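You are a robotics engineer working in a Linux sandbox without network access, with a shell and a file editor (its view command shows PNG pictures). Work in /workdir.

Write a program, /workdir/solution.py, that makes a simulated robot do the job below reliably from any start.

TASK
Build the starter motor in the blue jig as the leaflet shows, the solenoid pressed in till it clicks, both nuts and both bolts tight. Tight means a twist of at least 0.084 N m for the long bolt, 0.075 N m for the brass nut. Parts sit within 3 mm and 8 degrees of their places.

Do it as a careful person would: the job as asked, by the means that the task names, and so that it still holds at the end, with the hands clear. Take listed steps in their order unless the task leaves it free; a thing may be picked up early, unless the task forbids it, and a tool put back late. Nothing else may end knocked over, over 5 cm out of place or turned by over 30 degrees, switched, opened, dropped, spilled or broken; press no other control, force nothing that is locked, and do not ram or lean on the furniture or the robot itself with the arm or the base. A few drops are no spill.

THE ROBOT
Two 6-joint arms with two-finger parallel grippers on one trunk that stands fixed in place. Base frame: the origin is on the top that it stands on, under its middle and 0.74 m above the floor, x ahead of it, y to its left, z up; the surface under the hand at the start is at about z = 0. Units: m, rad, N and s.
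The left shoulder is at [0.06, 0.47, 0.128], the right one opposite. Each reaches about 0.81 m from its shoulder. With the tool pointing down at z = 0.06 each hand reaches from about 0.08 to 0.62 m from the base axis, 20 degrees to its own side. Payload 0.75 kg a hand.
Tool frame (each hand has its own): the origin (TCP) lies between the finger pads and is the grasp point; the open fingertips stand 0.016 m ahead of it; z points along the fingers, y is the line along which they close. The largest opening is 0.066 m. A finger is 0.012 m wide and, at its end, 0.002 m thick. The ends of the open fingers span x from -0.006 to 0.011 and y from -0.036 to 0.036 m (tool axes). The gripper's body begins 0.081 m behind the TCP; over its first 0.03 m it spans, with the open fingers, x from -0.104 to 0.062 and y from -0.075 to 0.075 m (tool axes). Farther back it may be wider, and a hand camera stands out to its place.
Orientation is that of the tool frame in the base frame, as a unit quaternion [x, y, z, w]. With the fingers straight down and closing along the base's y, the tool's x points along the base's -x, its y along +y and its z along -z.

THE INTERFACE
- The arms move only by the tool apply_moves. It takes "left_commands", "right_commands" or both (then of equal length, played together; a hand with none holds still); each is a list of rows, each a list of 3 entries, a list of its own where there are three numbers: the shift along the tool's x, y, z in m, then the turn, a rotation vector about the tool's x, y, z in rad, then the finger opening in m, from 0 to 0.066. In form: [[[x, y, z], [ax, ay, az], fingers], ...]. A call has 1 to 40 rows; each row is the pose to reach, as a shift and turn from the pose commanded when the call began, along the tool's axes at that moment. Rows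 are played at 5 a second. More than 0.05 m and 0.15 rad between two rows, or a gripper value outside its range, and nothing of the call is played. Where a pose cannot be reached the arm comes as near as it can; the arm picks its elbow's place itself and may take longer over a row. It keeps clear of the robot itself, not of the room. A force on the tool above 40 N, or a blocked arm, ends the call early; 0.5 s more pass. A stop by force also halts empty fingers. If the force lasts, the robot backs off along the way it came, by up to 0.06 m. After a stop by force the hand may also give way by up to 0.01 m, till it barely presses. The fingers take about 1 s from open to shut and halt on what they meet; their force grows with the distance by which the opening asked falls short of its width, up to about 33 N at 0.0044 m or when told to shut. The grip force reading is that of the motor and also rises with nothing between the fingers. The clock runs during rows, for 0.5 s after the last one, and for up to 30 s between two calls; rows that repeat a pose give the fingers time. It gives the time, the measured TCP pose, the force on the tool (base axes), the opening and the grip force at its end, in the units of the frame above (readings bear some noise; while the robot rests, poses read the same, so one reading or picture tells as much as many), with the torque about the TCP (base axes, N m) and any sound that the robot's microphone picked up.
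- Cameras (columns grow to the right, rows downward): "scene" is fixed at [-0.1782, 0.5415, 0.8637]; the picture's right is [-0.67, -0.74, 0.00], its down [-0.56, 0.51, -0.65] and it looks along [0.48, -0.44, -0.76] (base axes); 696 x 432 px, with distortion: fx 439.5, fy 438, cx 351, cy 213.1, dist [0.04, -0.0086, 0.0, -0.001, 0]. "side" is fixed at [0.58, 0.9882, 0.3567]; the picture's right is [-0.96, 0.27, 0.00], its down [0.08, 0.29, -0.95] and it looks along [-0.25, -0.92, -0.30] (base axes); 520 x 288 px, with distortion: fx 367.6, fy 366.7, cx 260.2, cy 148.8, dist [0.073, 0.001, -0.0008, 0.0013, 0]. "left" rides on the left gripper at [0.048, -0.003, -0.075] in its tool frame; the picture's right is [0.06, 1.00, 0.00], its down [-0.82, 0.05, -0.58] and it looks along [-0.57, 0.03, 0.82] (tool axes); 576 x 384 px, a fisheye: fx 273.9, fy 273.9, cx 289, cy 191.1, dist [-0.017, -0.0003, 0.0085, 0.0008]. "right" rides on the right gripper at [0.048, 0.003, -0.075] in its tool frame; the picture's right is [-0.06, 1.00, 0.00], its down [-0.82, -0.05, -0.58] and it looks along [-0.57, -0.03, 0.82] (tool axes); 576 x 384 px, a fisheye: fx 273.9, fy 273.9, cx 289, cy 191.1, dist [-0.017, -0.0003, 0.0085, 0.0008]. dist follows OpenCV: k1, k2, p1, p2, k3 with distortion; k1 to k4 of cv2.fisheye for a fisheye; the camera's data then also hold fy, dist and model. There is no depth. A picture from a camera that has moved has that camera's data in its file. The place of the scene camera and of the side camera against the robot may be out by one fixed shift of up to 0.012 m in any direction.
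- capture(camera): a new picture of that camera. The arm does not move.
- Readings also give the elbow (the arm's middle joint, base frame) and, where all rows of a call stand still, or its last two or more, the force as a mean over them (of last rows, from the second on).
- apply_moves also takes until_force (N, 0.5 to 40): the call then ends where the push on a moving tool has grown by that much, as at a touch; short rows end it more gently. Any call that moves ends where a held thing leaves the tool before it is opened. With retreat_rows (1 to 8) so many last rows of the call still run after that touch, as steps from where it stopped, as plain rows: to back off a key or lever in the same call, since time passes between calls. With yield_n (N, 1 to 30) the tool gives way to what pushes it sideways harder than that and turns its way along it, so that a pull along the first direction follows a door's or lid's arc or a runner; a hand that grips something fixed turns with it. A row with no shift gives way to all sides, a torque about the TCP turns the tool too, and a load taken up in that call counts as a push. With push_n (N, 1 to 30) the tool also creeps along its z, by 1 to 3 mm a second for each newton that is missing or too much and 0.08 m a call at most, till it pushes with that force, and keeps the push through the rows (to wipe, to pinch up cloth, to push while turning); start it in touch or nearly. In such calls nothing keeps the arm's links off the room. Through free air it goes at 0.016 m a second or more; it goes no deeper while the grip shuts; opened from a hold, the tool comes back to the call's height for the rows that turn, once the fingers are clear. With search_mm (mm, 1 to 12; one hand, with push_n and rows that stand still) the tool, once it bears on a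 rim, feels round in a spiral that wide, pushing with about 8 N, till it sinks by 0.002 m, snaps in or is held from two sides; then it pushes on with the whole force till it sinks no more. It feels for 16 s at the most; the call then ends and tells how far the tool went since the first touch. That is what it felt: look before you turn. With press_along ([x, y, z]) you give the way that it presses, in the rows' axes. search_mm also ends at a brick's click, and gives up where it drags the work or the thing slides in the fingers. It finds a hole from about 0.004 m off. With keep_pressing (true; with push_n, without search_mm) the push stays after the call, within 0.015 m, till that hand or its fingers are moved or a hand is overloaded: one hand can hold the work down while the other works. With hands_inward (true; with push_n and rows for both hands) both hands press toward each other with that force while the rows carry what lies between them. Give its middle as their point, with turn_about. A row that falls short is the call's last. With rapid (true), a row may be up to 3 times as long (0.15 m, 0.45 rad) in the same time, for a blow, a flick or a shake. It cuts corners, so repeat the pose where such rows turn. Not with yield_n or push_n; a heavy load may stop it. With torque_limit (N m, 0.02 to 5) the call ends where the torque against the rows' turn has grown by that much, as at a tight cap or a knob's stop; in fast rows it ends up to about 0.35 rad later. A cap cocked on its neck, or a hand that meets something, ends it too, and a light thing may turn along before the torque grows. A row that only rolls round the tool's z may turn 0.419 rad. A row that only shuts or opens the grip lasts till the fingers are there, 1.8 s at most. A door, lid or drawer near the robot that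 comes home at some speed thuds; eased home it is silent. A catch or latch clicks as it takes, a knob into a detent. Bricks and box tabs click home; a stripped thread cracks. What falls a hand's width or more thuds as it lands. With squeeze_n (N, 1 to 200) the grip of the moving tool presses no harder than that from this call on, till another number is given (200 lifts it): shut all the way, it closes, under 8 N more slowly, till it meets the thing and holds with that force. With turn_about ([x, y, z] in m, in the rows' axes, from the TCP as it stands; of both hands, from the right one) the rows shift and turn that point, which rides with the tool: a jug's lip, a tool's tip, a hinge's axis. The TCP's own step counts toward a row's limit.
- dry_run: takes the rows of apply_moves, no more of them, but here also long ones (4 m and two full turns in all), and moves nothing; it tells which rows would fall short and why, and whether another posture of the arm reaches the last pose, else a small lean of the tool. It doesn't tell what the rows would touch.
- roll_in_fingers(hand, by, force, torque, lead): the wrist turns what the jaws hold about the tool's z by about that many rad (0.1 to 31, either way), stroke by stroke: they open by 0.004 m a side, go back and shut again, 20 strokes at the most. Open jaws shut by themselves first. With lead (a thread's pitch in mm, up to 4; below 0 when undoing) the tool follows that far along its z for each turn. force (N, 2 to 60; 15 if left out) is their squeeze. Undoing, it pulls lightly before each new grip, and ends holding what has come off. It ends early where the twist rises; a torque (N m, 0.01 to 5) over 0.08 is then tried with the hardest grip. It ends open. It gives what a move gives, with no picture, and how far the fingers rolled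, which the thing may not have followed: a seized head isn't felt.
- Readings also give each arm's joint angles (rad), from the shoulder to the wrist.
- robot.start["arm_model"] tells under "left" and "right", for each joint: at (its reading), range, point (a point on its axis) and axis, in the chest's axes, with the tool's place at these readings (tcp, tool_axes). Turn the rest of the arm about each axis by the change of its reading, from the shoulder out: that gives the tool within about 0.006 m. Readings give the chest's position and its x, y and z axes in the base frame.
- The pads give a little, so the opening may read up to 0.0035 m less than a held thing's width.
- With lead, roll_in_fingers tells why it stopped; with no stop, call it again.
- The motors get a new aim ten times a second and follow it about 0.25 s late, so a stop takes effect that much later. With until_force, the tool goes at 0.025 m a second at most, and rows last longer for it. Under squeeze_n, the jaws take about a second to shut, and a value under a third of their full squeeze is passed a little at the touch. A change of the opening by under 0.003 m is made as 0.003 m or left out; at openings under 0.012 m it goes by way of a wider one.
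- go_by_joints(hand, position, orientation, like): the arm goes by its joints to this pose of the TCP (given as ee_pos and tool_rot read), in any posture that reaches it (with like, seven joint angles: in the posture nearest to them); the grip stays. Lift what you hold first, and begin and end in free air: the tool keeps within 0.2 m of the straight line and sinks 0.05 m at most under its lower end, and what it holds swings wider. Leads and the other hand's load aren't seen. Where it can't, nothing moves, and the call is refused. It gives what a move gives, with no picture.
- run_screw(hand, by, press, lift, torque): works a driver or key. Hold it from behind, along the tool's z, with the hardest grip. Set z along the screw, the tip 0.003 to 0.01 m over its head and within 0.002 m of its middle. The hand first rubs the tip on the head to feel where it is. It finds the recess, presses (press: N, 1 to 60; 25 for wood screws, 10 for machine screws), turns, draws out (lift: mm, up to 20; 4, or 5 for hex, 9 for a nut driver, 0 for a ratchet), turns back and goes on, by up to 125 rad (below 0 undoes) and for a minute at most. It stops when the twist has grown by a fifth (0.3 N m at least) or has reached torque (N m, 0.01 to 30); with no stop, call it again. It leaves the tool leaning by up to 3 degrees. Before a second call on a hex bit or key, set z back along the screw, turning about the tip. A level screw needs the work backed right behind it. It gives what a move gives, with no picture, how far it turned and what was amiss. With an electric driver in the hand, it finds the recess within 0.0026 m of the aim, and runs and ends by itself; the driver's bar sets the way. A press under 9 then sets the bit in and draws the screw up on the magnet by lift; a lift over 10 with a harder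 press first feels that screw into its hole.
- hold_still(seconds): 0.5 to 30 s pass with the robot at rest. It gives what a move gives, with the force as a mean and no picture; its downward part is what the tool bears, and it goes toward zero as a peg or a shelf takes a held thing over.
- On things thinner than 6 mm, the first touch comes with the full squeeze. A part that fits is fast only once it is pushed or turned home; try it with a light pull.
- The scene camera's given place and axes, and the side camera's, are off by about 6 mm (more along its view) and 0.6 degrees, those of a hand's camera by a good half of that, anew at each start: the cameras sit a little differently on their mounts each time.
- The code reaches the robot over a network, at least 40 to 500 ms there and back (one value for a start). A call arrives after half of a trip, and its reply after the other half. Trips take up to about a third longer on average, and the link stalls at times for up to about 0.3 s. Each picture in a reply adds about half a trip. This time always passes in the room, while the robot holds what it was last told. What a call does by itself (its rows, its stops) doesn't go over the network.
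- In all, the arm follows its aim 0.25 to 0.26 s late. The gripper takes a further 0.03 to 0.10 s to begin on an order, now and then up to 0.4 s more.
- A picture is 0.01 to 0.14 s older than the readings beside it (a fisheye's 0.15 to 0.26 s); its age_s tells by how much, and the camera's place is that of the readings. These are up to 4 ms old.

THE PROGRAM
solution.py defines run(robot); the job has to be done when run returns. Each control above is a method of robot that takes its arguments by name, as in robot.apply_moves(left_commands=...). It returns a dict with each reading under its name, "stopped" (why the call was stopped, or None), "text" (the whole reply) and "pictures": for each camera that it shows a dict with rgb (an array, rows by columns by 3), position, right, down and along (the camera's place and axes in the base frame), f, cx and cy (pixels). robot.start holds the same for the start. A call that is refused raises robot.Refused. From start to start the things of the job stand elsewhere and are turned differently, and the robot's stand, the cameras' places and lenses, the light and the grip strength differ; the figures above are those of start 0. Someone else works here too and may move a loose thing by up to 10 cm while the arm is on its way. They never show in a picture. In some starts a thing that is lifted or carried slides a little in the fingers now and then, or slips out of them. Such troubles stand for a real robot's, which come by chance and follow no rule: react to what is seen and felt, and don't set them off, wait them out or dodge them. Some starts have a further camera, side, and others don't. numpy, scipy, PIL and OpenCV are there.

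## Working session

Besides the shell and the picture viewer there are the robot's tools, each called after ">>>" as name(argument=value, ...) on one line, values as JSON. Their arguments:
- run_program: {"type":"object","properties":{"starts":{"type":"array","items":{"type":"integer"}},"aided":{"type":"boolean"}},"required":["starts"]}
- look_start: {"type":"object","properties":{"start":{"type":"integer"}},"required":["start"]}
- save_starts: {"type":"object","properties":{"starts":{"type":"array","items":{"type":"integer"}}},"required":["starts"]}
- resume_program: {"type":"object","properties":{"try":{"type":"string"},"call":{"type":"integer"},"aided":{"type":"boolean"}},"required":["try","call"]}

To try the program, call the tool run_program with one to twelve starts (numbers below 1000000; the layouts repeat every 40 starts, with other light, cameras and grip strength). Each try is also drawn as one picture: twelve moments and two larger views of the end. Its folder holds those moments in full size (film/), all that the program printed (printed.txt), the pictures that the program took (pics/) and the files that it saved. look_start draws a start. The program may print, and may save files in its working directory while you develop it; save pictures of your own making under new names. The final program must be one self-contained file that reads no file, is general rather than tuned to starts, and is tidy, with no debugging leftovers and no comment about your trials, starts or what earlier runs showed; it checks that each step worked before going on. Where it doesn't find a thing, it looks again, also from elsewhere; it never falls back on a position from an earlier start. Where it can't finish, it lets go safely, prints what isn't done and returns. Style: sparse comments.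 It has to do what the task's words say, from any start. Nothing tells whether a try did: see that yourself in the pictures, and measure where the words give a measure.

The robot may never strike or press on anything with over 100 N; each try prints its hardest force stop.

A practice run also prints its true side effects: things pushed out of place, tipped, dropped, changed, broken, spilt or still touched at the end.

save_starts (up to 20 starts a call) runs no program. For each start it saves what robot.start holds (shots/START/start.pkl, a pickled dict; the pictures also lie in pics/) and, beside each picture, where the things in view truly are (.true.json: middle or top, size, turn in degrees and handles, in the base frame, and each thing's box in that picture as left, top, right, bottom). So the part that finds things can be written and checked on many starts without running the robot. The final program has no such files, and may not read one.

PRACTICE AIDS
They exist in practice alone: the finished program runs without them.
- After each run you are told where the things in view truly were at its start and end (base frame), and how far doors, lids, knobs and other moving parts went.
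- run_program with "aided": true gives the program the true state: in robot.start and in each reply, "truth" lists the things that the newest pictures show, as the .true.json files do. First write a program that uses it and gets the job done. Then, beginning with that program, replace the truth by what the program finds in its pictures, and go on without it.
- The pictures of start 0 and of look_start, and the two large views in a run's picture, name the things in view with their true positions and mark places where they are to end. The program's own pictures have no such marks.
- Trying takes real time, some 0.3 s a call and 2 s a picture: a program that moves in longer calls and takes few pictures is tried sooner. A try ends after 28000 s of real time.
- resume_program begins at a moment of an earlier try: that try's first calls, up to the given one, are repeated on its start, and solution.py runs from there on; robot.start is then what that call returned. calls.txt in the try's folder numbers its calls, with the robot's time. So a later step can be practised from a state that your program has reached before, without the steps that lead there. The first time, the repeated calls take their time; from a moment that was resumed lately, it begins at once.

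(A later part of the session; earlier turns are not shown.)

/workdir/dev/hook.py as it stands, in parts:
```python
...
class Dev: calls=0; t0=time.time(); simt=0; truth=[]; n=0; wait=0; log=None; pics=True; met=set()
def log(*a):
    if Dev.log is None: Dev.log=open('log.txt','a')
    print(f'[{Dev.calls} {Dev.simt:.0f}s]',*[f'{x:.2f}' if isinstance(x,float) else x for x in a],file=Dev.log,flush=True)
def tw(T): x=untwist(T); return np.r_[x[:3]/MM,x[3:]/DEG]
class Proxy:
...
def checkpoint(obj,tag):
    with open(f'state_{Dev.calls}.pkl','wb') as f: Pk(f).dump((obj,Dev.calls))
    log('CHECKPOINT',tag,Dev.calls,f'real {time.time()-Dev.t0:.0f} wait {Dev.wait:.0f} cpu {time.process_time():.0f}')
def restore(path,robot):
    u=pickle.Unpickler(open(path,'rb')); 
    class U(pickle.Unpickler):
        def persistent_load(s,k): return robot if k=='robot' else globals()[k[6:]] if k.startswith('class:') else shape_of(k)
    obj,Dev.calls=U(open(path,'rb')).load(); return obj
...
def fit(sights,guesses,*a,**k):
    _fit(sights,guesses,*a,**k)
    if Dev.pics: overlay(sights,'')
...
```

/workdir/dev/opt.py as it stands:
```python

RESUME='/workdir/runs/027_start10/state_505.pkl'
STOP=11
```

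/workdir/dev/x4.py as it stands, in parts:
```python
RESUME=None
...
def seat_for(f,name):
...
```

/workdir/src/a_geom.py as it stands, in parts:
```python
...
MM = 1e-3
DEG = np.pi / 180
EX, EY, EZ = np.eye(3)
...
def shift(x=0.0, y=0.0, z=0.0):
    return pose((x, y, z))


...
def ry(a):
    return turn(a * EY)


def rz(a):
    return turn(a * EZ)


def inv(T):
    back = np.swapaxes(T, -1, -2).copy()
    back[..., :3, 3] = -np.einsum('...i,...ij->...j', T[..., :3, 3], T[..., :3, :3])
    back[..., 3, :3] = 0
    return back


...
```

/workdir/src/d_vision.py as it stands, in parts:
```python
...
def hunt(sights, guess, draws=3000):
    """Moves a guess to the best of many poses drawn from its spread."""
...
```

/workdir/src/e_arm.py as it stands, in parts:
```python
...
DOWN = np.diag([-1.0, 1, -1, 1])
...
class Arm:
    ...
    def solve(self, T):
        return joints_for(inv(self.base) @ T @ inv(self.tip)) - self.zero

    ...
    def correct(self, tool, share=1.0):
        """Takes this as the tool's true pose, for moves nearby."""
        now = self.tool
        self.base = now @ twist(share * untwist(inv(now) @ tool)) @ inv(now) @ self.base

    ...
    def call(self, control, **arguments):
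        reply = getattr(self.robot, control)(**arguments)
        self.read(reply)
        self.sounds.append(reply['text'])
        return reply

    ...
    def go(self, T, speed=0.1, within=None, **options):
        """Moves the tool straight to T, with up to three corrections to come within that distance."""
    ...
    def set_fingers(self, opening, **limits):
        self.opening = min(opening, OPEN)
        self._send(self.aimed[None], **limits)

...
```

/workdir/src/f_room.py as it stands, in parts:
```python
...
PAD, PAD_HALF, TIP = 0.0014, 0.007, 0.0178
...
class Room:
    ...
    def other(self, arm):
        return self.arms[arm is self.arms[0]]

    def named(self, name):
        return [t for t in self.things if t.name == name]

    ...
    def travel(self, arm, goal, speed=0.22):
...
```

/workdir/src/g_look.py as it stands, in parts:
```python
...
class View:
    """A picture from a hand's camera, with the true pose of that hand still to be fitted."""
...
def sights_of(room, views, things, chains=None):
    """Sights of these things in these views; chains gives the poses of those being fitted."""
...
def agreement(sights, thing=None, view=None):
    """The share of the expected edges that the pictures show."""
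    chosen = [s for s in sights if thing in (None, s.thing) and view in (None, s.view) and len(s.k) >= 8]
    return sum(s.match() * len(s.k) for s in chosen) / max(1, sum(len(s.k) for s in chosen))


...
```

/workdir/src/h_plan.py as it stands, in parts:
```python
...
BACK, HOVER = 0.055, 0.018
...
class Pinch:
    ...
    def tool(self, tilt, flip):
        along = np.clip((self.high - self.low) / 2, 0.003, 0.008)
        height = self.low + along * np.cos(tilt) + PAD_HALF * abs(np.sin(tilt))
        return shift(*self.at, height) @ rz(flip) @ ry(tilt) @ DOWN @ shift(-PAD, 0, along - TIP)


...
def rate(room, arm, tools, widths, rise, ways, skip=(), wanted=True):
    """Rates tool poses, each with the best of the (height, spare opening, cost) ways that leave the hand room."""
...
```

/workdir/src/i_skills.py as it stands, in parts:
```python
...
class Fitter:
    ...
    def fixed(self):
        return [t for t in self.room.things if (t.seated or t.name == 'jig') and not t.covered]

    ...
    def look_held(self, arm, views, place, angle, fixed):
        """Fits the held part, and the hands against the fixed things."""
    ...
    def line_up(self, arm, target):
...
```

```bash
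cd /workdir; cat dev/hook.py dev/x4.py dev/x5.py dev/go.sh dev/off.py dev/ov.py dev/lib.py dev/util.py
```

```text
# ---- dev hooks
import pickle, time, os, sys, io, traceback
np.set_printoptions(precision=1, suppress=True, linewidth=170)
import collections
NAMES=collections.defaultdict(str,{'nose casting':'nose','pinion clutch':'pinion','ring gear':'ring','planet carrier':'carrier','planet gear':'planet','bearing plate':'bearing','armature':'armature','magnet barrel':'barrel','solenoid plunger':'plunger','brush plate':'brushes','brush cover':'cover','new solenoid':'solenoid','long bolt':'bolt','brass nut':'nut','square block':'pad','bolt block':'stand'})
class Dev: calls=0; t0=time.time(); simt=0; truth=[]; n=0; wait=0; log=None; pics=True; met=set()
def log(*a):
    if Dev.log is None: Dev.log=open('log.txt','a')
    print(f'[{Dev.calls} {Dev.simt:.0f}s]',*[f'{x:.2f}' if isinstance(x,float) else x for x in a],file=Dev.log,flush=True)
def tw(T): x=untwist(T); return np.r_[x[:3]/MM,x[3:]/DEG]
class Proxy:
    def __init__(s,r): s._r=r; s.start=r.start; s.Refused=r.Refused; Dev.truth=r.start.get('truth',[])
    def __getattr__(s,n):
        f=getattr(s._r,n)
        def g(**k):
            t=time.time(); r=f(**k); Dev.wait+=time.time()-t; Dev.calls+=1; Dev.simt=r.get('time',Dev.simt)
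            if r.get('truth'):
                Dev.truth=r['truth']
                for t in Dev.truth:
                    if t['name'] not in Dev.met: Dev.met.add(t['name']); open('met.txt','a').write(str(t)+'\n')
            odd=[l for l in r['text'].split('\n') if not l.startswith(('left_','right_','time','chest','left ','right ')) and l.strip()]
            if r['stopped'] or (odd and n!='capture'): log('  reply',n,r['stopped'],' | '.join(odd)[:400])
            return r
        return g
class Pk(pickle.Pickler):
    def persistent_id(s,o):
        if isinstance(o,Proxy): return 'robot'
        if isinstance(o,Shape): return next(n[5:] for n in list(globals()) if n.startswith('make_') and n[5:] in Dev.shapes and shape_of(n[5:]) is o)
        if isinstance(o,type) and o.__name__ in globals() and globals()[o.__name__] is o and o.__module__==Arm.__module__: return 'class:'+o.__name__
Dev.shapes={n[5:] for n in list(globals()) if n.startswith('make_') and n!='make_way'}
def checkpoint(obj,tag):
    with open(f'state_{Dev.calls}.pkl','wb') as f: Pk(f).dump((obj,Dev.calls))
    log('CHECKPOINT',tag,Dev.calls,f'real {time.time()-Dev.t0:.0f} wait {Dev.wait:.0f} cpu {time.process_time():.0f}')
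def restore(path,robot):
    u=pickle.Unpickler(open(path,'rb')); 
    class U(pickle.Unpickler):
        def persistent_load(s,k): return robot if k=='robot' else globals()[k[6:]] if k.startswith('class:') else shape_of(k)
    obj,Dev.calls=U(open(path,'rb')).load(); return obj
def overlay(sights,tag):
    pics={}
    for s in sights: pics.setdefault(id(s.picture),[]).append(s)
    Dev.n+=1; out=[]
    for ss in pics.values():
        pic=ss[0].picture; im=cv2.resize((255*(pic.rgb/255.)**0.75).astype(np.uint8),None,fx=2,fy=2,interpolation=cv2.INTER_CUBIC)
        for s in ss:
            if len(s.k)<1: continue
            uv=((pic.pixels(apply(s.relative(),s.shape.points[s.k]))+0.25)*2).round().astype(int); uv=uv[((uv>=0)&(uv<pic.size*2-1)).all(1)]
            c=(255,0,0) if any(isinstance(l,Guess) for l in s.place) else (0,255,0)
            im[uv[:,1],uv[:,0]]=c; im[uv[:,1],uv[:,0]+1]=c; im[uv[:,1]+1,uv[:,0]]=c
        out.append(im[:768,:1152])
    if out: os.makedirs('ov',exist_ok=True); cv2.imwrite(f'ov/{Dev.calls:04d}_{Dev.n}{tag}.jpg',np.hstack(out)[:,:,::-1],[1,88])
_fit=fit
def fit(sights,guesses,*a,**k):
    _fit(sights,guesses,*a,**k)
    if Dev.pics: overlay(sights,'')
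_learn=Arm.learn
def learn(self,q,tool,spread):
    a=tw(inv(self.frames(q)[-1])@tool); _learn(self,q,tool,spread); log('learn',self.name,a,'->',tw(inv(self.frames(q)[-1])@tool))
Arm.learn=learn
def truepose(t):
    sh=shape_of(NAMES[t['name']]); R=rz(t['yaw']*DEG)
    if t['name']=='brush plate': R=R@turn(-t['tilt']*DEG*np.cross(EZ,unit((*EYE,0))))
    return pose(t['centre'])@R@pose(-sh.middle)

_route=Room.route
def route(self,arm,goal,level,*a):
    t=time.process_time(); p=_route(self,arm,goal,level,*a)
    if arm.held: T=arm.frames(p)[-1]@arm.grip; log('route',level,len(p),'tilt',float(np.arccos(np.clip(T[:,2,2],-1,1)).max()/DEG),arm.q,goal,time.process_time()-t)
    return p
Room.route=route

WEIGH=True
def weigh(arm,T):
    if not WEIGH or PARTS[arm.held.name].weight<1: return
    fs=[]
    for z in (0.03,0.0,0.03,0.0): arm.go(shift(z=z)@T,0.06); fs.append(arm.force[2])
    log('weigh',arm.held.name,np.array(fs),np.mean(fs))

RESUME=None
STEPS=['nose','pinion','ring','carrier','planet','planet','planet','bearing','armature','barrel','plunger','solenoid','brushes','nut','nut','cover','bolt','bolt']
FIX={10:((0.48,0.24,0),(0.296,-0.234,-101*DEG)),0:((0.49,0.34,0),(0.375,-0.135,0))}
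def setup(robot):
    room=Room(robot); seen=robot.start['truth']
    for a in room.arms: a.find_aim()
    for a in room.arms: calibrate_mount(a,room)
    for a in room.arms: room.park(a)
    jig=find_jig(room); seen=seen+Dev.truth; room.things+=[jig,Thing('leaflet',shift(jig.T[0,3]+0.2,jig.T[1,3]))]; log('jig',tw(jig.T))
    for a in room.arms: calibrate_arm(room,a,jig); room.park(a)
    s=int(os.getcwd().split('start')[-1])%40
    import json,glob
    th={(t['name'],tuple(t['centre'])):t for f in glob.glob(f'/workdir/shots/{s}/pics/*.true.json') for t in json.load(open(f))['things']}
    for t in th.values(): room.things.append(Thing(NAMES[t['name']],truepose(t)))
    b=room.named('bolt'); room.things.append(Thing('stand',shift(*(b[0].T+b[1].T)[:2,3]/2)@rz(heading(b[0].T[:3,3]-b[1].T[:3,3]))))
    for n,(x,y,a) in zip(('rack','pad'),FIX[s]): room.things.append(Thing(n,shift(x,y)@rz(a)))
    room.floor=0; f=Fitter(room); f.done=0
    return f
def seat_for(f,name):
    room=f.room; jig=room.named('jig')[0].T
    if name=='nose': return Seat(jig@shift(z=0.0429),[0.019])
    N=upright(room.named('nose')[0].T); n=sum(t.seated for t in room.named(name))
    at=lambda z,xy=(0,0): N@shift(xy[0]*MM,xy[1]*MM,z*MM)
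    if name=='pinion': return Seat(at(-22.8),[0.097],0.024)
    if name=='ring': return Seat(at(55.6),[0.017])
    if name=='carrier': return Seat(at(-1.1),[0.088,0.066],0.024)
    if name=='planet':
        c=room.named('carrier')[0]
        return Seat(shift(*apply(c.T,np.r_[PLANET_PINS[n],64.7]*MM)),[0.021],0.009)
    if name=='bearing': return Seat(at(77.6),[0.009],slop=0.0015)
    if name=='armature': return Seat(at(63.6),[0.031])
    if name=='barrel': return Seat(at(67.6),[0.122,0.026])
    if name=='plunger': return Seat(at(41.2,SIDE_BORE),[0.031],0.012)
    if name=='solenoid': return Seat(at(60.8,SIDE_BORE),[0.031,0.011])
    if name=='brushes': return Seat(at(157.6),[0.036,0.02])
    if name=='cover': return Seat(at(152),[0.038,0.02])
def refind(f,thing):
    arm=next(a for a in f.room.arms if a.held is thing); arm.held=None; arm.load=0; arm.set_fingers(OPEN); f.room.park(arm); f.room.robot.capture(camera='scene')
    t=min([t for t in Dev.truth if NAMES[t['name']]==thing.name],key=lambda t:norm(t['centre']-thing.middle)); log('refind',t); thing.T=truepose(t)
def run(robot):
    robot=Proxy(robot)
    try:
        f=restore(RESUME,robot) if RESUME else setup(robot)
        exec(PRE)
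        while f.done<STOP:
            checkpoint(f,STEPS[f.done]); name=STEPS[f.done]; thing=next(t for t in f.room.named(name) if not t.seated)
            try: f.fit_part(thing,seat_for(f,name))
            except Trouble as e:
                log('TROUBLE',e)
                if not any(a.held and a.gap<0.001 for a in f.room.arms): raise
                refind(f,thing); continue
            log('TRUTH',[(t['centre'],t['yaw'],t['tilt']) for t in Dev.truth if NAMES[t['name']]==name and norm(t['centre']-thing.middle)<0.04]); f.done+=1
        checkpoint(f,'end')
    except Exception: traceback.print_exc(file=sys.stdout)
STOP=9
TRIES=6
PAUSE=STAGE_ONLY=False
PRE=''

def run(robot):
    robot=Proxy(robot)
    try:
        f=restore(RESUME,robot); room=f.room; arm=room.arms[1]; th=room.named('solenoid')[0]; th.T=pickle.load(open('/workdir/tmp/poses.pkl','rb'))['solenoid']
        for t,dist,rises in ((th,(0.12,0.14),(25,35,45)),):
            q,fr=viewpoints(arm,t.T[:3,3],dist,rises,0.2); k=(room.clearance(arm,q,OPEN,0.02)>0.008)&(slack(q)>0.08); q,fr=q[k],fr[k]
            j=(fr[:,:3,2]@t.T[:3,2]).argmax(); room.travel(arm,q[j]); v=View(arm); ss=sights_of(room,[v],[t]); fit(ss,[v.tool])
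        t=room.named('nose')[0]; arm.base=arm.fitted
        for want in (EX,-EY):
            q,fr=viewpoints(arm,apply(t.T,(0.075,0,0.067)),(0.12,0.14),(20,30,45),0.2); k=(room.clearance(arm,q,OPEN,0.02)>0.012)&(slack(q)>0.08); q,fr=q[k],fr[k]
            j=(fr[:,:3,2]@want).argmax(); room.make_way(arm,[q[j]]); room.travel(arm,q[j]); v=View(arm); ss=sights_of(room,[v],f.fixed()); hunt(ss,v.tool); fit(ss,[v.tool])
    except Exception: traceback.print_exc(file=sys.stdout)
#!/bin/bash
# go.sh RUN CALL extra-python files...
echo -e "\nRESUME=$( [ "$1" = - ] && echo None || echo "'$(ls -d /workdir/runs/$1* | head -1)/state_$2.pkl'")\n$3" > /workdir/dev/opt.py
shift 3; python3 /workdir/dev/build.py hook.py "$@" opt.py; python3 -c "import ast;ast.parse(open('/workdir/solution.py').read())"
import sys,os,glob
sys.path.insert(0,'/workdir/dev')
exec(open('/workdir/dev/lib.py').read())
os.chdir('/workdir/tmp')
exec(open('/workdir/dev/hook.py').read())
log=lambda *a: print(*[f'{x:.2f}' if isinstance(x,float) else x for x in a])
def load(run,call): return restore(glob.glob(f'/workdir/runs/{run}*/state_{call}.pkl')[0],None)
import sys,glob,cv2,numpy as np
# usage: ov.py run cols scale crop(x0,y0,x1,y1 or -) prefixes...
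run,cols,sc,crop=sys.argv[1],int(sys.argv[2]),float(sys.argv[3]),sys.argv[4]
d=sorted(glob.glob(f'/workdir/runs/{run}*'))[0]; fs=sorted(glob.glob(d+'/ov/*.jpg'),key=lambda f:int(f.split('_')[-1].split('.')[0])); ims=[]
for p in sys.argv[5:]:
    c=[f for f in fs if int(f.split('/')[-1][:4])==int(p)]
    if not c: print('none',p); continue
    im=cv2.imread(c[-1])
    for k in range(0,im.shape[1],1152):
        x=im[:,k:k+1152]
        if crop!='-': a=list(map(int,crop.split(','))); x=x[a[1]:a[3],a[0]:a[2]]
        x=cv2.resize(x,None,fx=sc,fy=sc,interpolation=cv2.INTER_AREA if sc<1 else cv2.INTER_CUBIC); cv2.putText(x,p,(3,14),0,0.5,(0,255,255),1); ims.append(x)
h=max(i.shape[0] for i in ims); w=max(i.shape[1] for i in ims); out=np.zeros((-(-len(ims)//cols)*h,cols*w,3),np.uint8)
for k,i in enumerate(ims): out[k//cols*h:k//cols*h+i.shape[0],k%cols*w:k%cols*w+i.shape[1]]=i
cv2.imwrite('/workdir/tmp/o.png',out)
import glob,pickle,json,time,sys,os
for _f in sorted(glob.glob('/workdir/src/[a-y]_*.py')): exec(compile(open(_f).read(),_f,'exec'))
np.set_printoptions(precision=2,suppress=True,linewidth=170)
from util import save,tile,start,truth,loadpic
def crop(pic,M,shape,n=300,half=None,marks=(),gamma=0.75,centre=None):
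    c=apply(M,shape.middle if centre is None else centre); half=half or shape.radius*1.0
    d=unit(c); up=M[:3,2]
    if abs(d@up)>0.97: up=np.array([0,1.,0])
    r=unit(np.cross(d,up)); dn=np.cross(d,r); f=half/norm(c)
    u,v=np.meshgrid(np.linspace(-f,f,n),np.linspace(-f,f,n))
    uv=pic.pixels(d+u[...,None]*r+v[...,None]*dn).astype('f4')
    im=(255*(cv2.remap(pic.rgb,uv,None,cv2.INTER_CUBIC)/255.)**gamma).astype(np.uint8)
    for P,col in marks:
        q=np.c_[P@r,P@dn]/(P@d)[:,None]; q=((q/f+1)/2*(n-1)).round().astype(int)
        q=q[((q>=0)&(q<n-1)).all(1)]; im[q[:,1],q[:,0]]=col; im[q[:,1],q[:,0]+1]=col
    return im
def draw(s,n=300,**kw):
    M=s.relative(); k=outline(s.picture,s.shape,M,[(sh,inv(s.product(s.camera))@s.product(ch)) for sh,ch in s.screens],most=3000)
    return crop(s.picture,M,s.shape,n,marks=[(apply(M,s.shape.points[k]),(255,0,0))],**kw)
def label(im,t):
    cv2.putText(im,str(t),(2,12),0,0.42,(0,0,0),3); cv2.putText(im,str(t),(2,12),0,0.42,(255,255,0),1); return im
import numpy as np, cv2, json, pickle, glob, os
from scipy.spatial.transform import Rotation as Rot
np.set_printoptions(precision=4,suppress=True,linewidth=170)
def loadpic(path):
    d=json.load(open(path[:-4]+'.json')); d['rgb']=cv2.imread(path)[:,:,::-1].copy()
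    for k in ('position','right','down','along','dist'): d[k]=np.array(d[k],float)
    return d
def camR(p): return np.array([p['right'],p['down'],p['along']]).T
def project(p,X):
    X=np.asarray(X,float); c=(X-p['position'])@camR(p); k=p['dist']
    if p['model']=='fisheye':
        r=np.hypot(c[...,0],c[...,1]); th=np.arctan2(r,c[...,2]); t2=th*th
        s=th*(1+t2*(k[0]+t2*(k[1]+t2*(k[2]+t2*k[3]))))/np.maximum(r,1e-12)
        x,y=c[...,0]*s,c[...,1]*s
    else:
        a,b=c[...,0]/c[...,2],c[...,1]/c[...,2]; r2=a*a+b*b; s=1+r2*(k[0]+r2*(k[1]+r2*k[4]))
        x=a*s+2*k[2]*a*b+k[3]*(r2+2*a*a); y=b*s+k[2]*(r2+2*b*b)+2*k[3]*a*b
    return np.stack([p['cx']+p['f']*x,p['cy']+p['fy']*y],-1)
def ray(p,uv):
    uv=np.asarray(uv,float); x=(uv[...,0]-p['cx'])/p['f']; y=(uv[...,1]-p['cy'])/p['fy']; k=p['dist']
    if p['model']=='fisheye':
        td=np.hypot(x,y); th=td.copy()
        for _ in range(8):
            t2=th*th; th=td/(1+t2*(k[0]+t2*(k[1]+t2*(k[2]+t2*k[3]))))
        s=np.sin(th)/np.maximum(td,1e-12); c=np.stack([x*s,y*s,np.cos(th)],-1)
    else:
        a,b=x.copy(),y.copy()
        for _ in range(10):
            r2=a*a+b*b; s=1+r2*(k[0]+r2*(k[1]+r2*k[4]))
            a,b=(x-2*k[2]*a*b-k[3]*(r2+2*a*a))/s,(y-k[2]*(r2+2*b*b)-2*k[3]*a*b)/s
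        c=np.stack([a,b,np.ones_like(a)],-1); c/=np.linalg.norm(c,axis=-1,keepdims=True)
    return c@camR(p).T
def onplane(p,uv,z=0):
    d=ray(p,uv); return p['position']+d*((z-p['position'][2])/d[...,2])[...,None]
def ortho(p,x0,x1,y0,y1,res=0.001,z=0):
    xs=np.arange(x1,x0,-res); ys=np.arange(y1,y0,-res)
    X=np.stack([*np.meshgrid(xs,ys,indexing='ij'),np.full((len(xs),len(ys)),z)],-1)
    uv=project(p,X).astype(np.float32)
    return cv2.remap(p['rgb'],uv[...,0],uv[...,1],cv2.INTER_CUBIC)
def start(s): return pickle.load(open(f'/workdir/shots/{s}/start.pkl','rb'))
def truth(s):
    th={}
    for f in glob.glob(f'/workdir/shots/{s}/pics/*.true.json'):
        for t in json.load(open(f))['things']: th[(t['name'],tuple(t['centre']))]=t
    return list(th.values())
def save(name,rgb,k=1):
    if k!=1: rgb=cv2.resize(rgb,None,fx=k,fy=k,interpolation=cv2.INTER_CUBIC if k>1 else cv2.INTER_AREA)
    cv2.imwrite(f'/workdir/tmp/{name}.png',np.ascontiguousarray(rgb[:,:,::-1]) if rgb.ndim==3 else rgb)
def tile(ims,cols):
    h=max(i.shape[0] for i in ims); w=max(i.shape[1] for i in ims); rows=(len(ims)+cols-1)//cols
    out=np.zeros((rows*h,cols*w,3),np.uint8)
    for k,i in enumerate(ims):
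        if i.ndim==2: i=np.dstack([i]*3)
        out[k//cols*h:k//cols*h+i.shape[0],k%cols*w:k%cols*w+i.shape[1]]=i
    return out
```

```bash
cd /workdir; cat runs/028_start10/log.txt | cut -c1-230 | tail -50; cat runs/030_start10/log.txt | cut -c1-250 | tail -30; grep CHECK runs/0{14,16,19,22,26,27}_start10/log.txt | cut -c1-120
```

```text
[505 0s] CHECKPOINT solenoid 505 real 14 wait 0 cpu 1
[505 0s] plan right [np.int64(1), np.int64(28)] True -0.74 -0.70 [ 0. 20.]
[508 652s] locate solenoid [1.1 0.1 0.2] [-0.7 -1.3 -1.1] tool [ 0.8  0.6  0.2  0.  -0.2  0. ] 0.58
[513 657s] locate solenoid [ 0.5 -0.6  0. ] [-0.2  0.  -0. ] tool [ 0.2  0.   0.   0.1 -0.1 -0.1] 0.54
[517 661s] at grasp [-0.6 -0.7 -0.2  0.1  0.1  0.1] [1.1 0.9 1.2]
[520 664s] gap 52.20 53.00 32.10 [-0.2 -1.4  0.4  0.2  0.1  0.1]
[521 666s] lifted [ 4.2 -0.6  3. ] [ -0.1  -0.4 -10.6] 52.20
[525 672s] weigh solenoid [-10.   -3.2 -10.2  -3. ] -6.60
[526 672s] held solenoid [-1.9  0.6  0.   0.3  1.3 -3.2] 0.49/0.00 tool [0. 0. 0. 0. 0. 0.]
[526 672s] insert -0.01 [0. 6.]
[528 675s] route False 32 tilt 86.83 [ 0.6  0.4  2.  -0.9  1.4  2.2] [0.8 0.2 1.5 0.5 1.2 1.9] 0.45
[536 685s] held solenoid [ 2.3 -1.3  0.2 -0.9 -1.3  0.6] 0.49/0.60 0.49/0.61 tool [-0.8  0.5 -1.  -0.   0.6  0.2]
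[536 685s]   gate [ 2.5 -3.   0.9] [-1.5 -0.6  0.5]
[542 689s] held solenoid [-1.1 -1.  -0.1 -0.8  0.8  0.1] 0.49/0.56 0.55/0.58 tool [-0.5  0.   0.1  0.3  0.  -0.1]
[542 689s]   gate [-1.6 -1.5  0.3] [-1.   0.9  0.4]
[548 692s] held solenoid [ 0.1  0.2 -0.   0.1 -0.1  0.1] 0.49/0.59 0.55/0.58 tool [ 0.1  0.1 -0.  -0.2  0.1  0. ]
[548 692s]   gate [-0.7 -0.5 -1. ] [ 0.1  0.2 -0.1]
[550 695s]   lower 10.30 [ 1.2 -0.1  3.2] [ 0.6  1.  -0.7] 52.20
[551 696s]   lower 6.75 [-0.1  2.1  6.4] [2.1 0.8 3.5] 52.20
[551 696s]   caught 13.18 [-0.1  2.1] next [-0.2 -0. ]
[554 700s]   lower 8.27 [-0.8  1.7  1.8] [ 0.6  0.  -2. ] 52.20
[555 701s]   lower 0.00 [-0.8  1.2  3.4] [ 1.2  1.7 -2.5] 52.20
[557 701s] held solenoid [ 1.2  0.1  0.3  0.1 -0.9 -0.1] 0.50/0.67 0.58/0.62 tool [ 0.3 -0.  -0.3  0.1 -0.2  0.1]
[557 701s]   gate [ 0.1 -1.   4.1] [ 0.4 -0.2 -0.1]
[561 706s]   lower 0.00 [-0.5  1.8  2. ] [-0.2 -3.4  8.6] 52.20
[563 706s] held solenoid [-0.6 -1.   0.  -0.8  0.5  0.1] 0.50/0.77 0.50/0.60 tool [ 0.1 -0.7  0.2 -0.1 -0.1 -0. ]
[563 706s] down [-2.3 -2.1  1.9 -0.9  1.3 -0.4]
[563 706s] TRUTH []
[563 706s] CHECKPOINT end 563 real 60 wait 42 cpu 5
[563 0s] [-inf -inf -0.5 -inf -0.6 -0.7 -inf -inf -0.5 -inf -0.6 -0.8 -inf -inf -0.5 -inf -0.6 -0.8 -inf -inf -1.1 -1.1 -1.1 -1.1 -inf -inf -inf -inf -inf -inf]
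[565 712s] tool [ 1.3 -0.4 -0.3 -0.4  0.2 -0. ] 0.64
[567 716s] [ 0.9 -3.3 -4.1 -0.3 -0.   0.2] [-4.1  4.3  1.1]
[568 718s]   reply apply_moves stopped in row 11 (left hand): the force on the tool passed its limit at 50 N (the readings are from after the stop); the commanded pose is now the measured one stops so far: 1, the hardest at 50 N | stopped in row 11 (
[568 718s] held down [ 0.1 -2.   4.6] [ 1.1 -1.7  0.2]
[568 718s] CHECKPOINT held 568 real 28 wait 25 cpu 2
[569 722s]   reply apply_moves None stops so far: 1, the hardest at 50 N
[569 722s] 6 [-2.3 -1.8  2.3 -0.5  1.6 -0. ] [-0.1 -0.7  3.9] 52.00 [0.3, -2.2, 0.9]
[570 722s] [([0.323, -0.044, 0.079], -90.0, 0), ([0.324, -0.091, 0.154], -93.0, 4)]
[571 726s]   reply apply_moves None stops so far: 1, the hardest at 50 N
[571 726s] 12 [-2.5 -2.   1.8 -0.6  1.8 -0.3] [ 0.  -3.2  9.1] 52.00 [0.0, -0.6, 0.9]
[572 726s] [([0.323, -0.044, 0.079], -90.0, 0), ([0.324, -0.091, 0.154], -93.0, 4)]
[573 729s]   reply apply_moves None stops so far: 1, the hardest at 50 N
[573 729s] 18 [-2.7 -1.9  1.8 -0.4  2.1 -0.2] [-1.8 -5.6 12.5] 52.00 [-1.0, 0.0, 0.6]
[574 729s] [([0.323, -0.044, 0.079], -90.0, 0), ([0.324, -0.091, 0.154], -93.0, 4)]
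[575 733s]   reply apply_moves None stops so far: 1, the hardest at 50 N
[575 733s] 24 [-3.4 -1.7  1.5 -0.3  2.8 -0.5] [ -3.2 -10.1  19.9] 52.00 [-0.7, 1.3, 0.1]
[576 733s] [([0.323, -0.044, 0.079], -90.0, 0), ([0.324, -0.091, 0.154], -93.0, 4)]
[577 737s]   reply apply_moves None stops so far: 1, the hardest at 50 N
[577 737s] 30 [-7.3 -0.7 -3.6  0.4  4.  -0.7] [ -7.1 -12.2  24.5] 52.00 [-0.1, 0.2, -0.4]
[578 737s] [([0.323, -0.044, 0.079], -90.0, 0), ([0.325, -0.09, 0.154], -93.0, 4)]
[578 737s] CHECKPOINT x 578 real 80 wait 78 cpu 2
runs/014_start10/log.txt:[35 76s] CHECKPOINT nose 35 real 47 wait 45 cpu 2
runs/014_start10/log.txt:[65 110s] CHECKPOINT pinion 65 real 75 wait 72 cpu 3
runs/016_start10/log.txt:[65 0s] CHECKPOINT pinion 65 real 1 wait 0 cpu 1
runs/016_start10/log.txt:[102 153s] CHECKPOINT ring 102 real 38 wait 33 cpu 6
runs/016_start10/log.txt:[141 196s] CHECKPOINT carrier 141 real 73 wait 65 cpu 8
runs/019_start10/log.txt:[141 0s] CHECKPOINT carrier 141 real 1 wait 0 cpu 1
runs/019_start10/log.txt:[190 254s] CHECKPOINT planet 190 real 61 wait 55 cpu 6
runs/019_start10/log.txt:[221 296s] CHECKPOINT planet 221 real 102 wait 91 cpu 10
runs/019_start10/log.txt:[256 337s] CHECKPOINT planet 256 real 139 wait 125 cpu 14
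runs/019_start10/log.txt:[292 375s] CHECKPOINT bearing 292 real 173 wait 156 cpu 17
runs/022_start10/log.txt:[292 0s] CHECKPOINT bearing 292 real 1 wait 0 cpu 1
runs/022_start10/log.txt:[330 416s] CHECKPOINT armature 330 real 37 wait 33 cpu 4
runs/022_start10/log.txt:[366 459s] CHECKPOINT barrel 366 real 73 wait 67 cpu 6
runs/026_start10/log.txt:[366 0s] CHECKPOINT barrel 366 real 1 wait 0 cpu 1
runs/026_start10/log.txt:[442 552s] CHECKPOINT plunger 442 real 130 wait 125 cpu 5
runs/026_start10/log.txt:[482 603s] CHECKPOINT end 482 real 166 wait 157 cpu 9
runs/027_start10/log.txt:[505 646s] CHECKPOINT x 505 real 155 wait 25 cpu 5
```

View /workdir/start0/pics/000_scene.png

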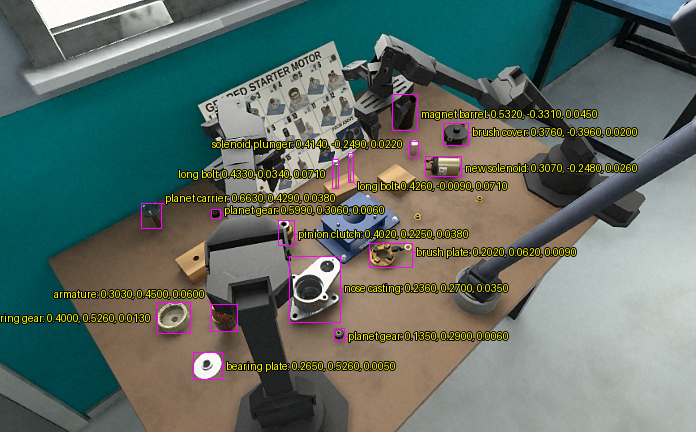

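```bash
cd /workdir; cat runs/029_start10/log.txt | cut -c1-330 | tail -20; ls runs/029_start10 runs/030_start10; cat runs/029_start10/printed.txt | tail -20; cat dev/leaf.py; ls tmp | head -80
```

```text
[566 709s] held solenoid [ 1.7  0.8  0.2  1.2 -3.4 -3.1] 0.46/0.76 0.50/0.59 tool [ 0.2 -0.1 -0.   0.   0.1  0.1]
[566 709s] [-1.5 -1.4  5.1  0.6 -2.5 -3.8] [([0.324, -0.089, 0.157], -93.0, 6)]
[567 712s] 8 [ 0.6 -1.6  4.4  0.7 -0.6  0.9] [-0.4  4.3  5.8] 52.00
[569 712s] held solenoid [-0.3  0.4 -0.1  0.3  0.1 -0.1] 0.49/0.74 0.51/0.61 tool [ 1.6  0.6  0.4  0.2 -0.9  0.2]
[569 712s] [-0.5 -1.2  4.6  1.  -1.4  0.7] [([0.324, -0.093, 0.156], -89.0, 4)]
[570 715s] 16 [11.9  1.  -1.7  3.2 -3.8  2.1] [-1.2  2.6  8.7] 52.00
[572 715s] held solenoid [ 1.2 -1.7  0.  -3.1  1.9  0.8] 0.36/0.41 0.29/0.30 tool [ 4.   4.8  4.7  1.8 -0.3  0.4]
[572 715s] [ 6.8  0.2 -3.7 -1.5 -2.9  3.4] [([0.325, -0.105, 0.15], -87.0, 5)]
[573 719s] 24 [ 39.6  15.6 -27.8   3.7  -8.2   2.3] [ 1.3 -4.7  8.3] 52.00
[575 719s] held solenoid [-2.2  2.6  1.5  1.1  2.7 -1. ] 0.12/0.07 0.15/0.22 tool [-2.4  0.3 -0.8 -0.8  0.3  0.1]
[575 719s] [ 38.7  19.7 -26.4   5.3  -4.9   1.1] [([0.338, -0.139, 0.126], -88.0, 34)]
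[576 724s]   reply apply_moves stopped in row 19 (right hand): the force on the tool passed its limit at 47 N (the readings are from after the stop); the commanded pose is now the measured one heard: snap | stops so far: 1, the hardest at 47 N | stopped in row 19 (right hand): the force on the tool passed its limit at 47 N (the 
[576 724s] 32 [ 23.6  22.2 -27.5   4.6  -4.2   1.4] [-0.7  0.7 -2.2] 51.70
[578 724s] held solenoid [-0.6 -1.7 -2.7 -1.2  1.   1.1] 0.08/0.09 0.10/0.25 tool [-2.5  2.9  3.6  0.4  0.4  0.4]
[578 724s] [ 22.8  23.4 -34.4   2.6  -3.1   2.3] [([0.343, -0.128, 0.129], -82.0, 29)]
[579 725s]   reply apply_moves None stops so far: 1, the hardest at 47 N
[580 726s]   reply apply_moves None stops so far: 1, the hardest at 47 N
[581 728s]   reply apply_moves None stops so far: 1, the hardest at 47 N
[583 728s] inspect solenoid [ 3.7 -3.7  3.4 -4.2 -3.9  0.2] 0.10 0.10
[583 728s] CHECKPOINT x 583 real 100 wait 59 cpu 3
runs/029_start10:
calls.txt
film
film.png
log.txt
met.txt
ov
pics
printed.txt
solution.py
state_583.pkl

runs/030_start10:
calls.txt
film
film.png
log.txt
met.txt
ov
pics
printed.txt
solution.py
state_568.pkl
state_578.pkl
from util import *
fs=sorted(glob.glob('../runs/006_start10/pics/0[0-9][0-9]_*.png'))
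fs=[f for f in fs if '/000' not in f]
b=np.array([0.535,0,0]); up=np.array([0.15,0,0.25]); up/=np.linalg.norm(up)
ys=np.repeat([0.17,0.10,0.04,-0.03,-0.09,-0.15],3)
out=[]
for f,y in zip(fs,ys):
    p=loadpic(f)
    c=p['position']; n=np.array([-up[2],0,up[0]]); d=ray(p,np.array([289,100.])); X0=c+d*((b-c)@n)/(d@n)
    u,v=np.meshgrid(np.arange(-0.05,0.05,0.00025),np.arange(-0.045,0.045,0.00025))
    X=X0+u[...,None]*[0,-1,0]-v[...,None]*up
    uv=project(p,X).astype(np.float32)
    out.append(cv2.remap(p['rgb'],uv[...,0],uv[...,1],cv2.INTER_CUBIC))
save('o',tile([out[i] for i in [0,3,6,1,4,7,2,5,8]],3))
save('o2',tile([out[i+9] for i in [0,3,6,1,4,7,2,5,8]],3))
lay.py
lay2.py
o.png
o2.png
poses.pkl
scene0.png
scene1.png
scene2.png
scene3.png
t.py
```

```bash
cd /workdir; awk '/^def run\(robot\)/{n++} n>=2' runs/030_start10/solution.py; cat dev/tpl.py dev/build.py; cat runs/030_start10/calls.txt | tail -16 | cut -c1-200
```

```text
def run(robot):
    robot=Proxy(robot)
    try:
        f=restore(RESUME,robot); room=f.room; arm=room.arms[1]; seat=seat_for(f,'solenoid'); goal=seat.T
        hold_down(f,room.arms[0],room.named('nose')[0]); checkpoint(f,'held')
        for F in (6,12,18,24,30):
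            r=arm.call('apply_moves',right_commands=[[[0,0,0],[0,0,0],0.0]]*15,push_n=F,press_along=(-EZ@arm.aim[:3,:3]).tolist(),keep_pressing=True)
            log(F,tw(inv(goal)@arm.tool@arm.grip),arm.force,arm.gap/MM,r['left_wrist_force'])
            robot.capture(camera='right'); log([(t['centre'],t['yaw'],t['tilt']) for t in Dev.truth if 'new' in t['name'] or 'nose' in t['name']])
            if 'heard' in r['text']: break
        checkpoint(f,'x')
    except Exception: traceback.print_exc(file=sys.stdout)

RESUME='/workdir/runs/028_start10/state_563.pkl'
STOP=11
import re
TPL='/workdir/dev/models.tpl'
def parse():
    t=open(TPL).read(); vals={}; n=[0]; owner={}
    parts=re.split('«(.*?)»',t); keys=[]
    cur='-'
    for i in range(1,len(parts),2):
        m=re.findall(r'def make_(\w+)',parts[i-1]); cur=m[-1] if m else cur
        s=parts[i]
        if '=' in s: k,v=s.split('='); vals[k]=float(v); keys.append((k,'def'))
        elif re.match(r'-?\d',s): n[0]+=1; k=f'{cur}.{n[0]}'; vals[k]=float(s); keys.append((k,'anon'))
        else: k=s; keys.append((s,'use'))
        owner.setdefault(k,set()).add(cur)
    return parts,keys,vals,owner
def render(parts,keys,vals,digits=6,template=False):
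    out=list(parts)
    for i,(k,kind) in zip(range(1,len(parts),2),keys):
        v=f'{round(vals[k],digits):.10g}'
        out[i]=v if not template else '«'+{'def':f'{k}={v}','anon':v,'use':k}[kind]+'»'
    return ''.join(out)
def write(parts,keys,vals):
    open(TPL,'w').write(render(parts,keys,vals,2,True)); open('/workdir/src/c_models.py','w').write(render(parts,keys,vals,1))
if __name__=='__main__':
    p,k,v,o=parse(); write(p,k,v); print(len(v))
import glob,sys
files=sorted(glob.glob('/workdir/src/*.py'))+['/workdir/dev/'+a for a in sys.argv[1:]]
open('/workdir/solution.py','w').write(''.join(open(f).read() for f in files))
563 706.6 s capture
564 711.6 s apply_moves
565 711.7 s capture
566 713.5 s apply_moves
567 715.7 s apply_moves
568 718.4 s apply_moves
569 722.0 s apply_moves
570 722.0 s capture
571 725.7 s apply_moves
572 725.8 s capture
573 729.4 s apply_moves
574 729.5 s capture
575 733.2 s apply_moves
576 733.3 s capture
577 736.9 s apply_moves
578 737.0 s capture
```

View /workdir/runs/030_start10/film.png

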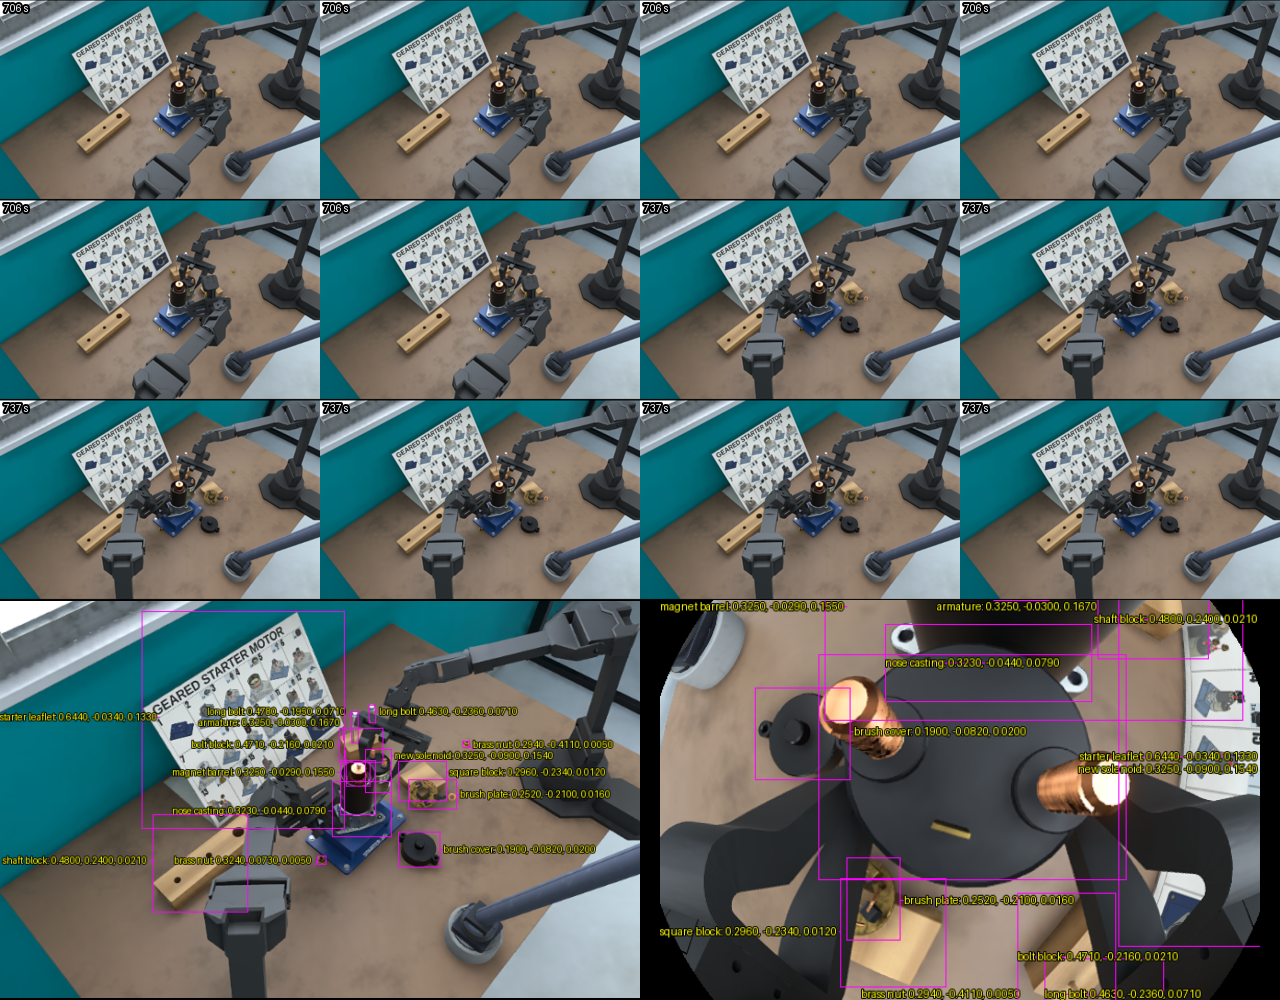

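```bash
cd /workdir; awk '/^def hold_down/{p=1} /^def run\(robot\)/{if(p)exit} p' runs/030_start10/solution.py; grep -n "72.\|«20»\|71.99" dev/models.tpl | cut -c1-200
```

```text
def hold_down(f,arm,nose):
    room=f.room; arm.base=arm.fitted
    tools=np.array([nose.T@shift(-0.0425,0,0.0192)@rz(a*DEG)@ry(-t*DEG)@rz(r*DEG)@DOWN@shift(-PAD,0,-TIP) for a in range(-30,31,15) for t in (35,45,55) for r in (90,270)])
    score=rate(room,arm,tools,np.zeros(len(tools)),0.02,[(0.004,0,0)])[0]; log(score)
    T=tools[score.argmax()]
    room.travel(arm,arm.solve(T@shift(z=-BACK)))
    v=View(arm); ss=sights_of(room,[v],f.fixed()); hunt(ss,v.tool); fit(ss,[v.tool]); log('tool',tw(inv(arm.tool)@v.tool.T),agreement(ss)); arm.correct(v.tool.T)
    arm.set_fingers(0)
    arm.go(shift(z=0.005)@T,0.05,0.0015); log(tw(inv(T)@arm.tool),arm.force)
    arm.go(shift(z=-0.001)@T,0.03,push=-20*EZ,rest=2); log('held down',(arm.tool-T)[:3,3]/MM,arm.force)
44:        tube(STEEL, «23.41», «39.83», «t0», at=SIDE_BORE), tube(STEEL, «1.85», «t1», «71.99», at=(«key=84.93», 0)),
103:        block(BRASS, «sp=12», «sp» + 1, -«sw=3.15», «sw», «o2», «85.06»), tube(CUT, «2», «o0», 11, at=(«20», 0))], 1.5, 0.7,
```

```bash
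cd /workdir; sed -i 's/«71.99», at=(«key=84.93», 0))/«70.8», at=(«key=84.93», 0))/; s/tube(CUT, «2», «o0», 11, at=(«20», 0))/tube(CUT, «2.3», «o0», 11, at=(«21.1», 0))/' dev/models.tpl; python3 dev/tpl.py
cat > dev/x5.py <<'E'

def hold_down(f,arm,nose):
    room=f.room; arm.base=arm.fitted
    tools=np.array([nose.T@shift(-0.0425,0,0.0192)@rz(a*DEG)@ry(-t*DEG)@rz(r*DEG)@DOWN@shift(-PAD,0,-TIP) for a in range(-30,31,15) for t in (35,45,55) for r in (90,270)])
    score=rate(room,arm,tools,np.zeros(len(tools)),0.02,[(0.004,0,0)])[0]
    T=tools[score.argmax()]
    room.travel(arm,arm.solve(T@shift(z=-BACK)))
    v=View(arm); ss=sights_of(room,[v],f.fixed()); hunt(ss,v.tool); fit(ss,[v.tool]); log('tool',tw(inv(arm.tool)@v.tool.T),agreement(ss)); arm.correct(v.tool.T)
    arm.set_fingers(0)
    arm.go(shift(z=0.003)@T,0.05,0.0015); log(tw(inv(T)@arm.tool),arm.force)
    r=arm.call('apply_moves',left_commands=[[[0,0,0],[0,0,0],0.0]]*10,push_n=12,press_along=(-EZ@arm.aim[:3,:3]).tolist(),keep_pressing=True); log('held down',(arm.tool-T)[:3,3]/MM,arm.force)
def tr(robot):
    robot.capture(camera='right'); return [(t['centre'],t['yaw'],t['tilt']) for t in Dev.truth if 'new' in t['name'] or 'nose' in t['name']]
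def run(robot):
    robot=Proxy(robot)
    try:
        f=restore(RESUME,robot); room=f.room; arm=room.arms[1]; seat=seat_for(f,'solenoid'); goal=seat.T
        log(tw(goal),tw(room.named('nose')[0].T))
        arm.go(shift(z=0.012)@goal@inv(arm.grip),0.03,0.001); log(tr(robot))
        for k in range(3):
            f.line_up(arm,shift(z=0.008)@goal); log(tw(inv(goal)@arm.tool@arm.grip),tr(robot))
        for z in (5,3,1,-1,-3):
            arm.go(shift(z=z*MM)@goal@inv(arm.grip),0.02,free=False); log(z,tw(inv(goal)@arm.tool@arm.grip),arm.force,tr(robot))
        for a in (2,4,6,3,0,-2,-4,-6,-3,0):
            arm.go(shift(z=-2*MM)@goal@rz(a*DEG)@inv(arm.grip),0.02,free=False); log('yaw',a,tw(inv(goal)@arm.tool@arm.grip),arm.force,tr(robot))
        f.look_held(arm,[View(arm),View(room.other(arm))],0.001,0.03,f.fixed()); log(tw(inv(goal)@arm.tool@arm.grip))
        checkpoint(f,'x')
    except Exception: traceback.print_exc(file=sys.stdout)
E
dev/go.sh 028 563 "" x4.py x5.py
```

```text
212
```

>>> resume_program(try="028_start10", call=563, aided=true)

```text
start 10: the program ran to its end; ended at 746 s after 57 calls; force stops 0; side effects: st solenoid is still touched; picture: runs/032_start10/film.png
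truly, at the start (base frame, m): nose casting middle [0.315, 0.212, 0.035], turned -102.0 degrees; pinion clutch middle [0.567, 0.224, 0.038], turned -176.0 degrees; ring gear middle [0.583, 0.362, 0.013], turned -61.0 degrees; planet carrier middle [0.252, 0.357, 0.038], turned 127.0 degrees; planet gear middle [0.239, 0.086, 0.006], turned -24.0 degrees; planet gear middle [0.184, 0.111, 0.006], turned 162.0 degrees; planet gear middle [0.206, 0.251, 0.006], turned 96.0 degrees; bearing plate middle [0.442, 0.015, 0.005], turned 166.0 degrees; armature middle [0.472, 0.42, 0.06], turned -100.0 degrees; magnet barrel middle [0.583, -0.402, 0.045], turned 69.0 degrees; solenoid plunger middle [0.224, -0.331, 0.022], turned -32.0 degrees; brush plate middle [0.252, -0.21, 0.016], turned -154.0 degrees; brush cover middle [0.19, -0.082, 0.02], turned -88.0 degrees; new solenoid middle [0.398, -0.414, 0.026], turned 106.0 degrees; long bolt middle [0.478, -0.195, 0.071], turned -111.0 degrees; long bolt middle [0.463, -0.236, 0.071], turned -111.0 degrees
truly, at the end (base frame, m): nose casting middle [0.323, -0.044, 0.079], turned -90.0 degrees; armature middle [0.325, -0.03, 0.167], turned -72.0 degrees; magnet barrel middle [0.325, -0.029, 0.155], turned 128.0 degrees; brush plate middle [0.252, -0.21, 0.016], turned -154.0 degrees; brush cover middle [0.19, -0.082, 0.02], turned -88.0 degrees; new solenoid middle [0.324, -0.091, 0.155], turned -90.0 degrees; long bolt middle [0.478, -0.195, 0.071], turned -111.0 degrees; long bolt middle [0.463, -0.236, 0.071], turned -111.0 degrees; brass nut middle [0.294, -0.411, 0.005], turned 99.0 degrees; brass nut middle [0.324, 0.073, 0.005], turned 23.0 degrees; square block middle [0.296, -0.234, 0.012], turned -101.0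 degrees; bolt block middle [0.471, -0.216, 0.021], turned -111.0 degrees; starter leaflet middle [0.644, -0.034, 0.133], turned -89.0 degrees; shaft block middle [0.48, 0.24, 0.021], turned -90.0 degrees
```

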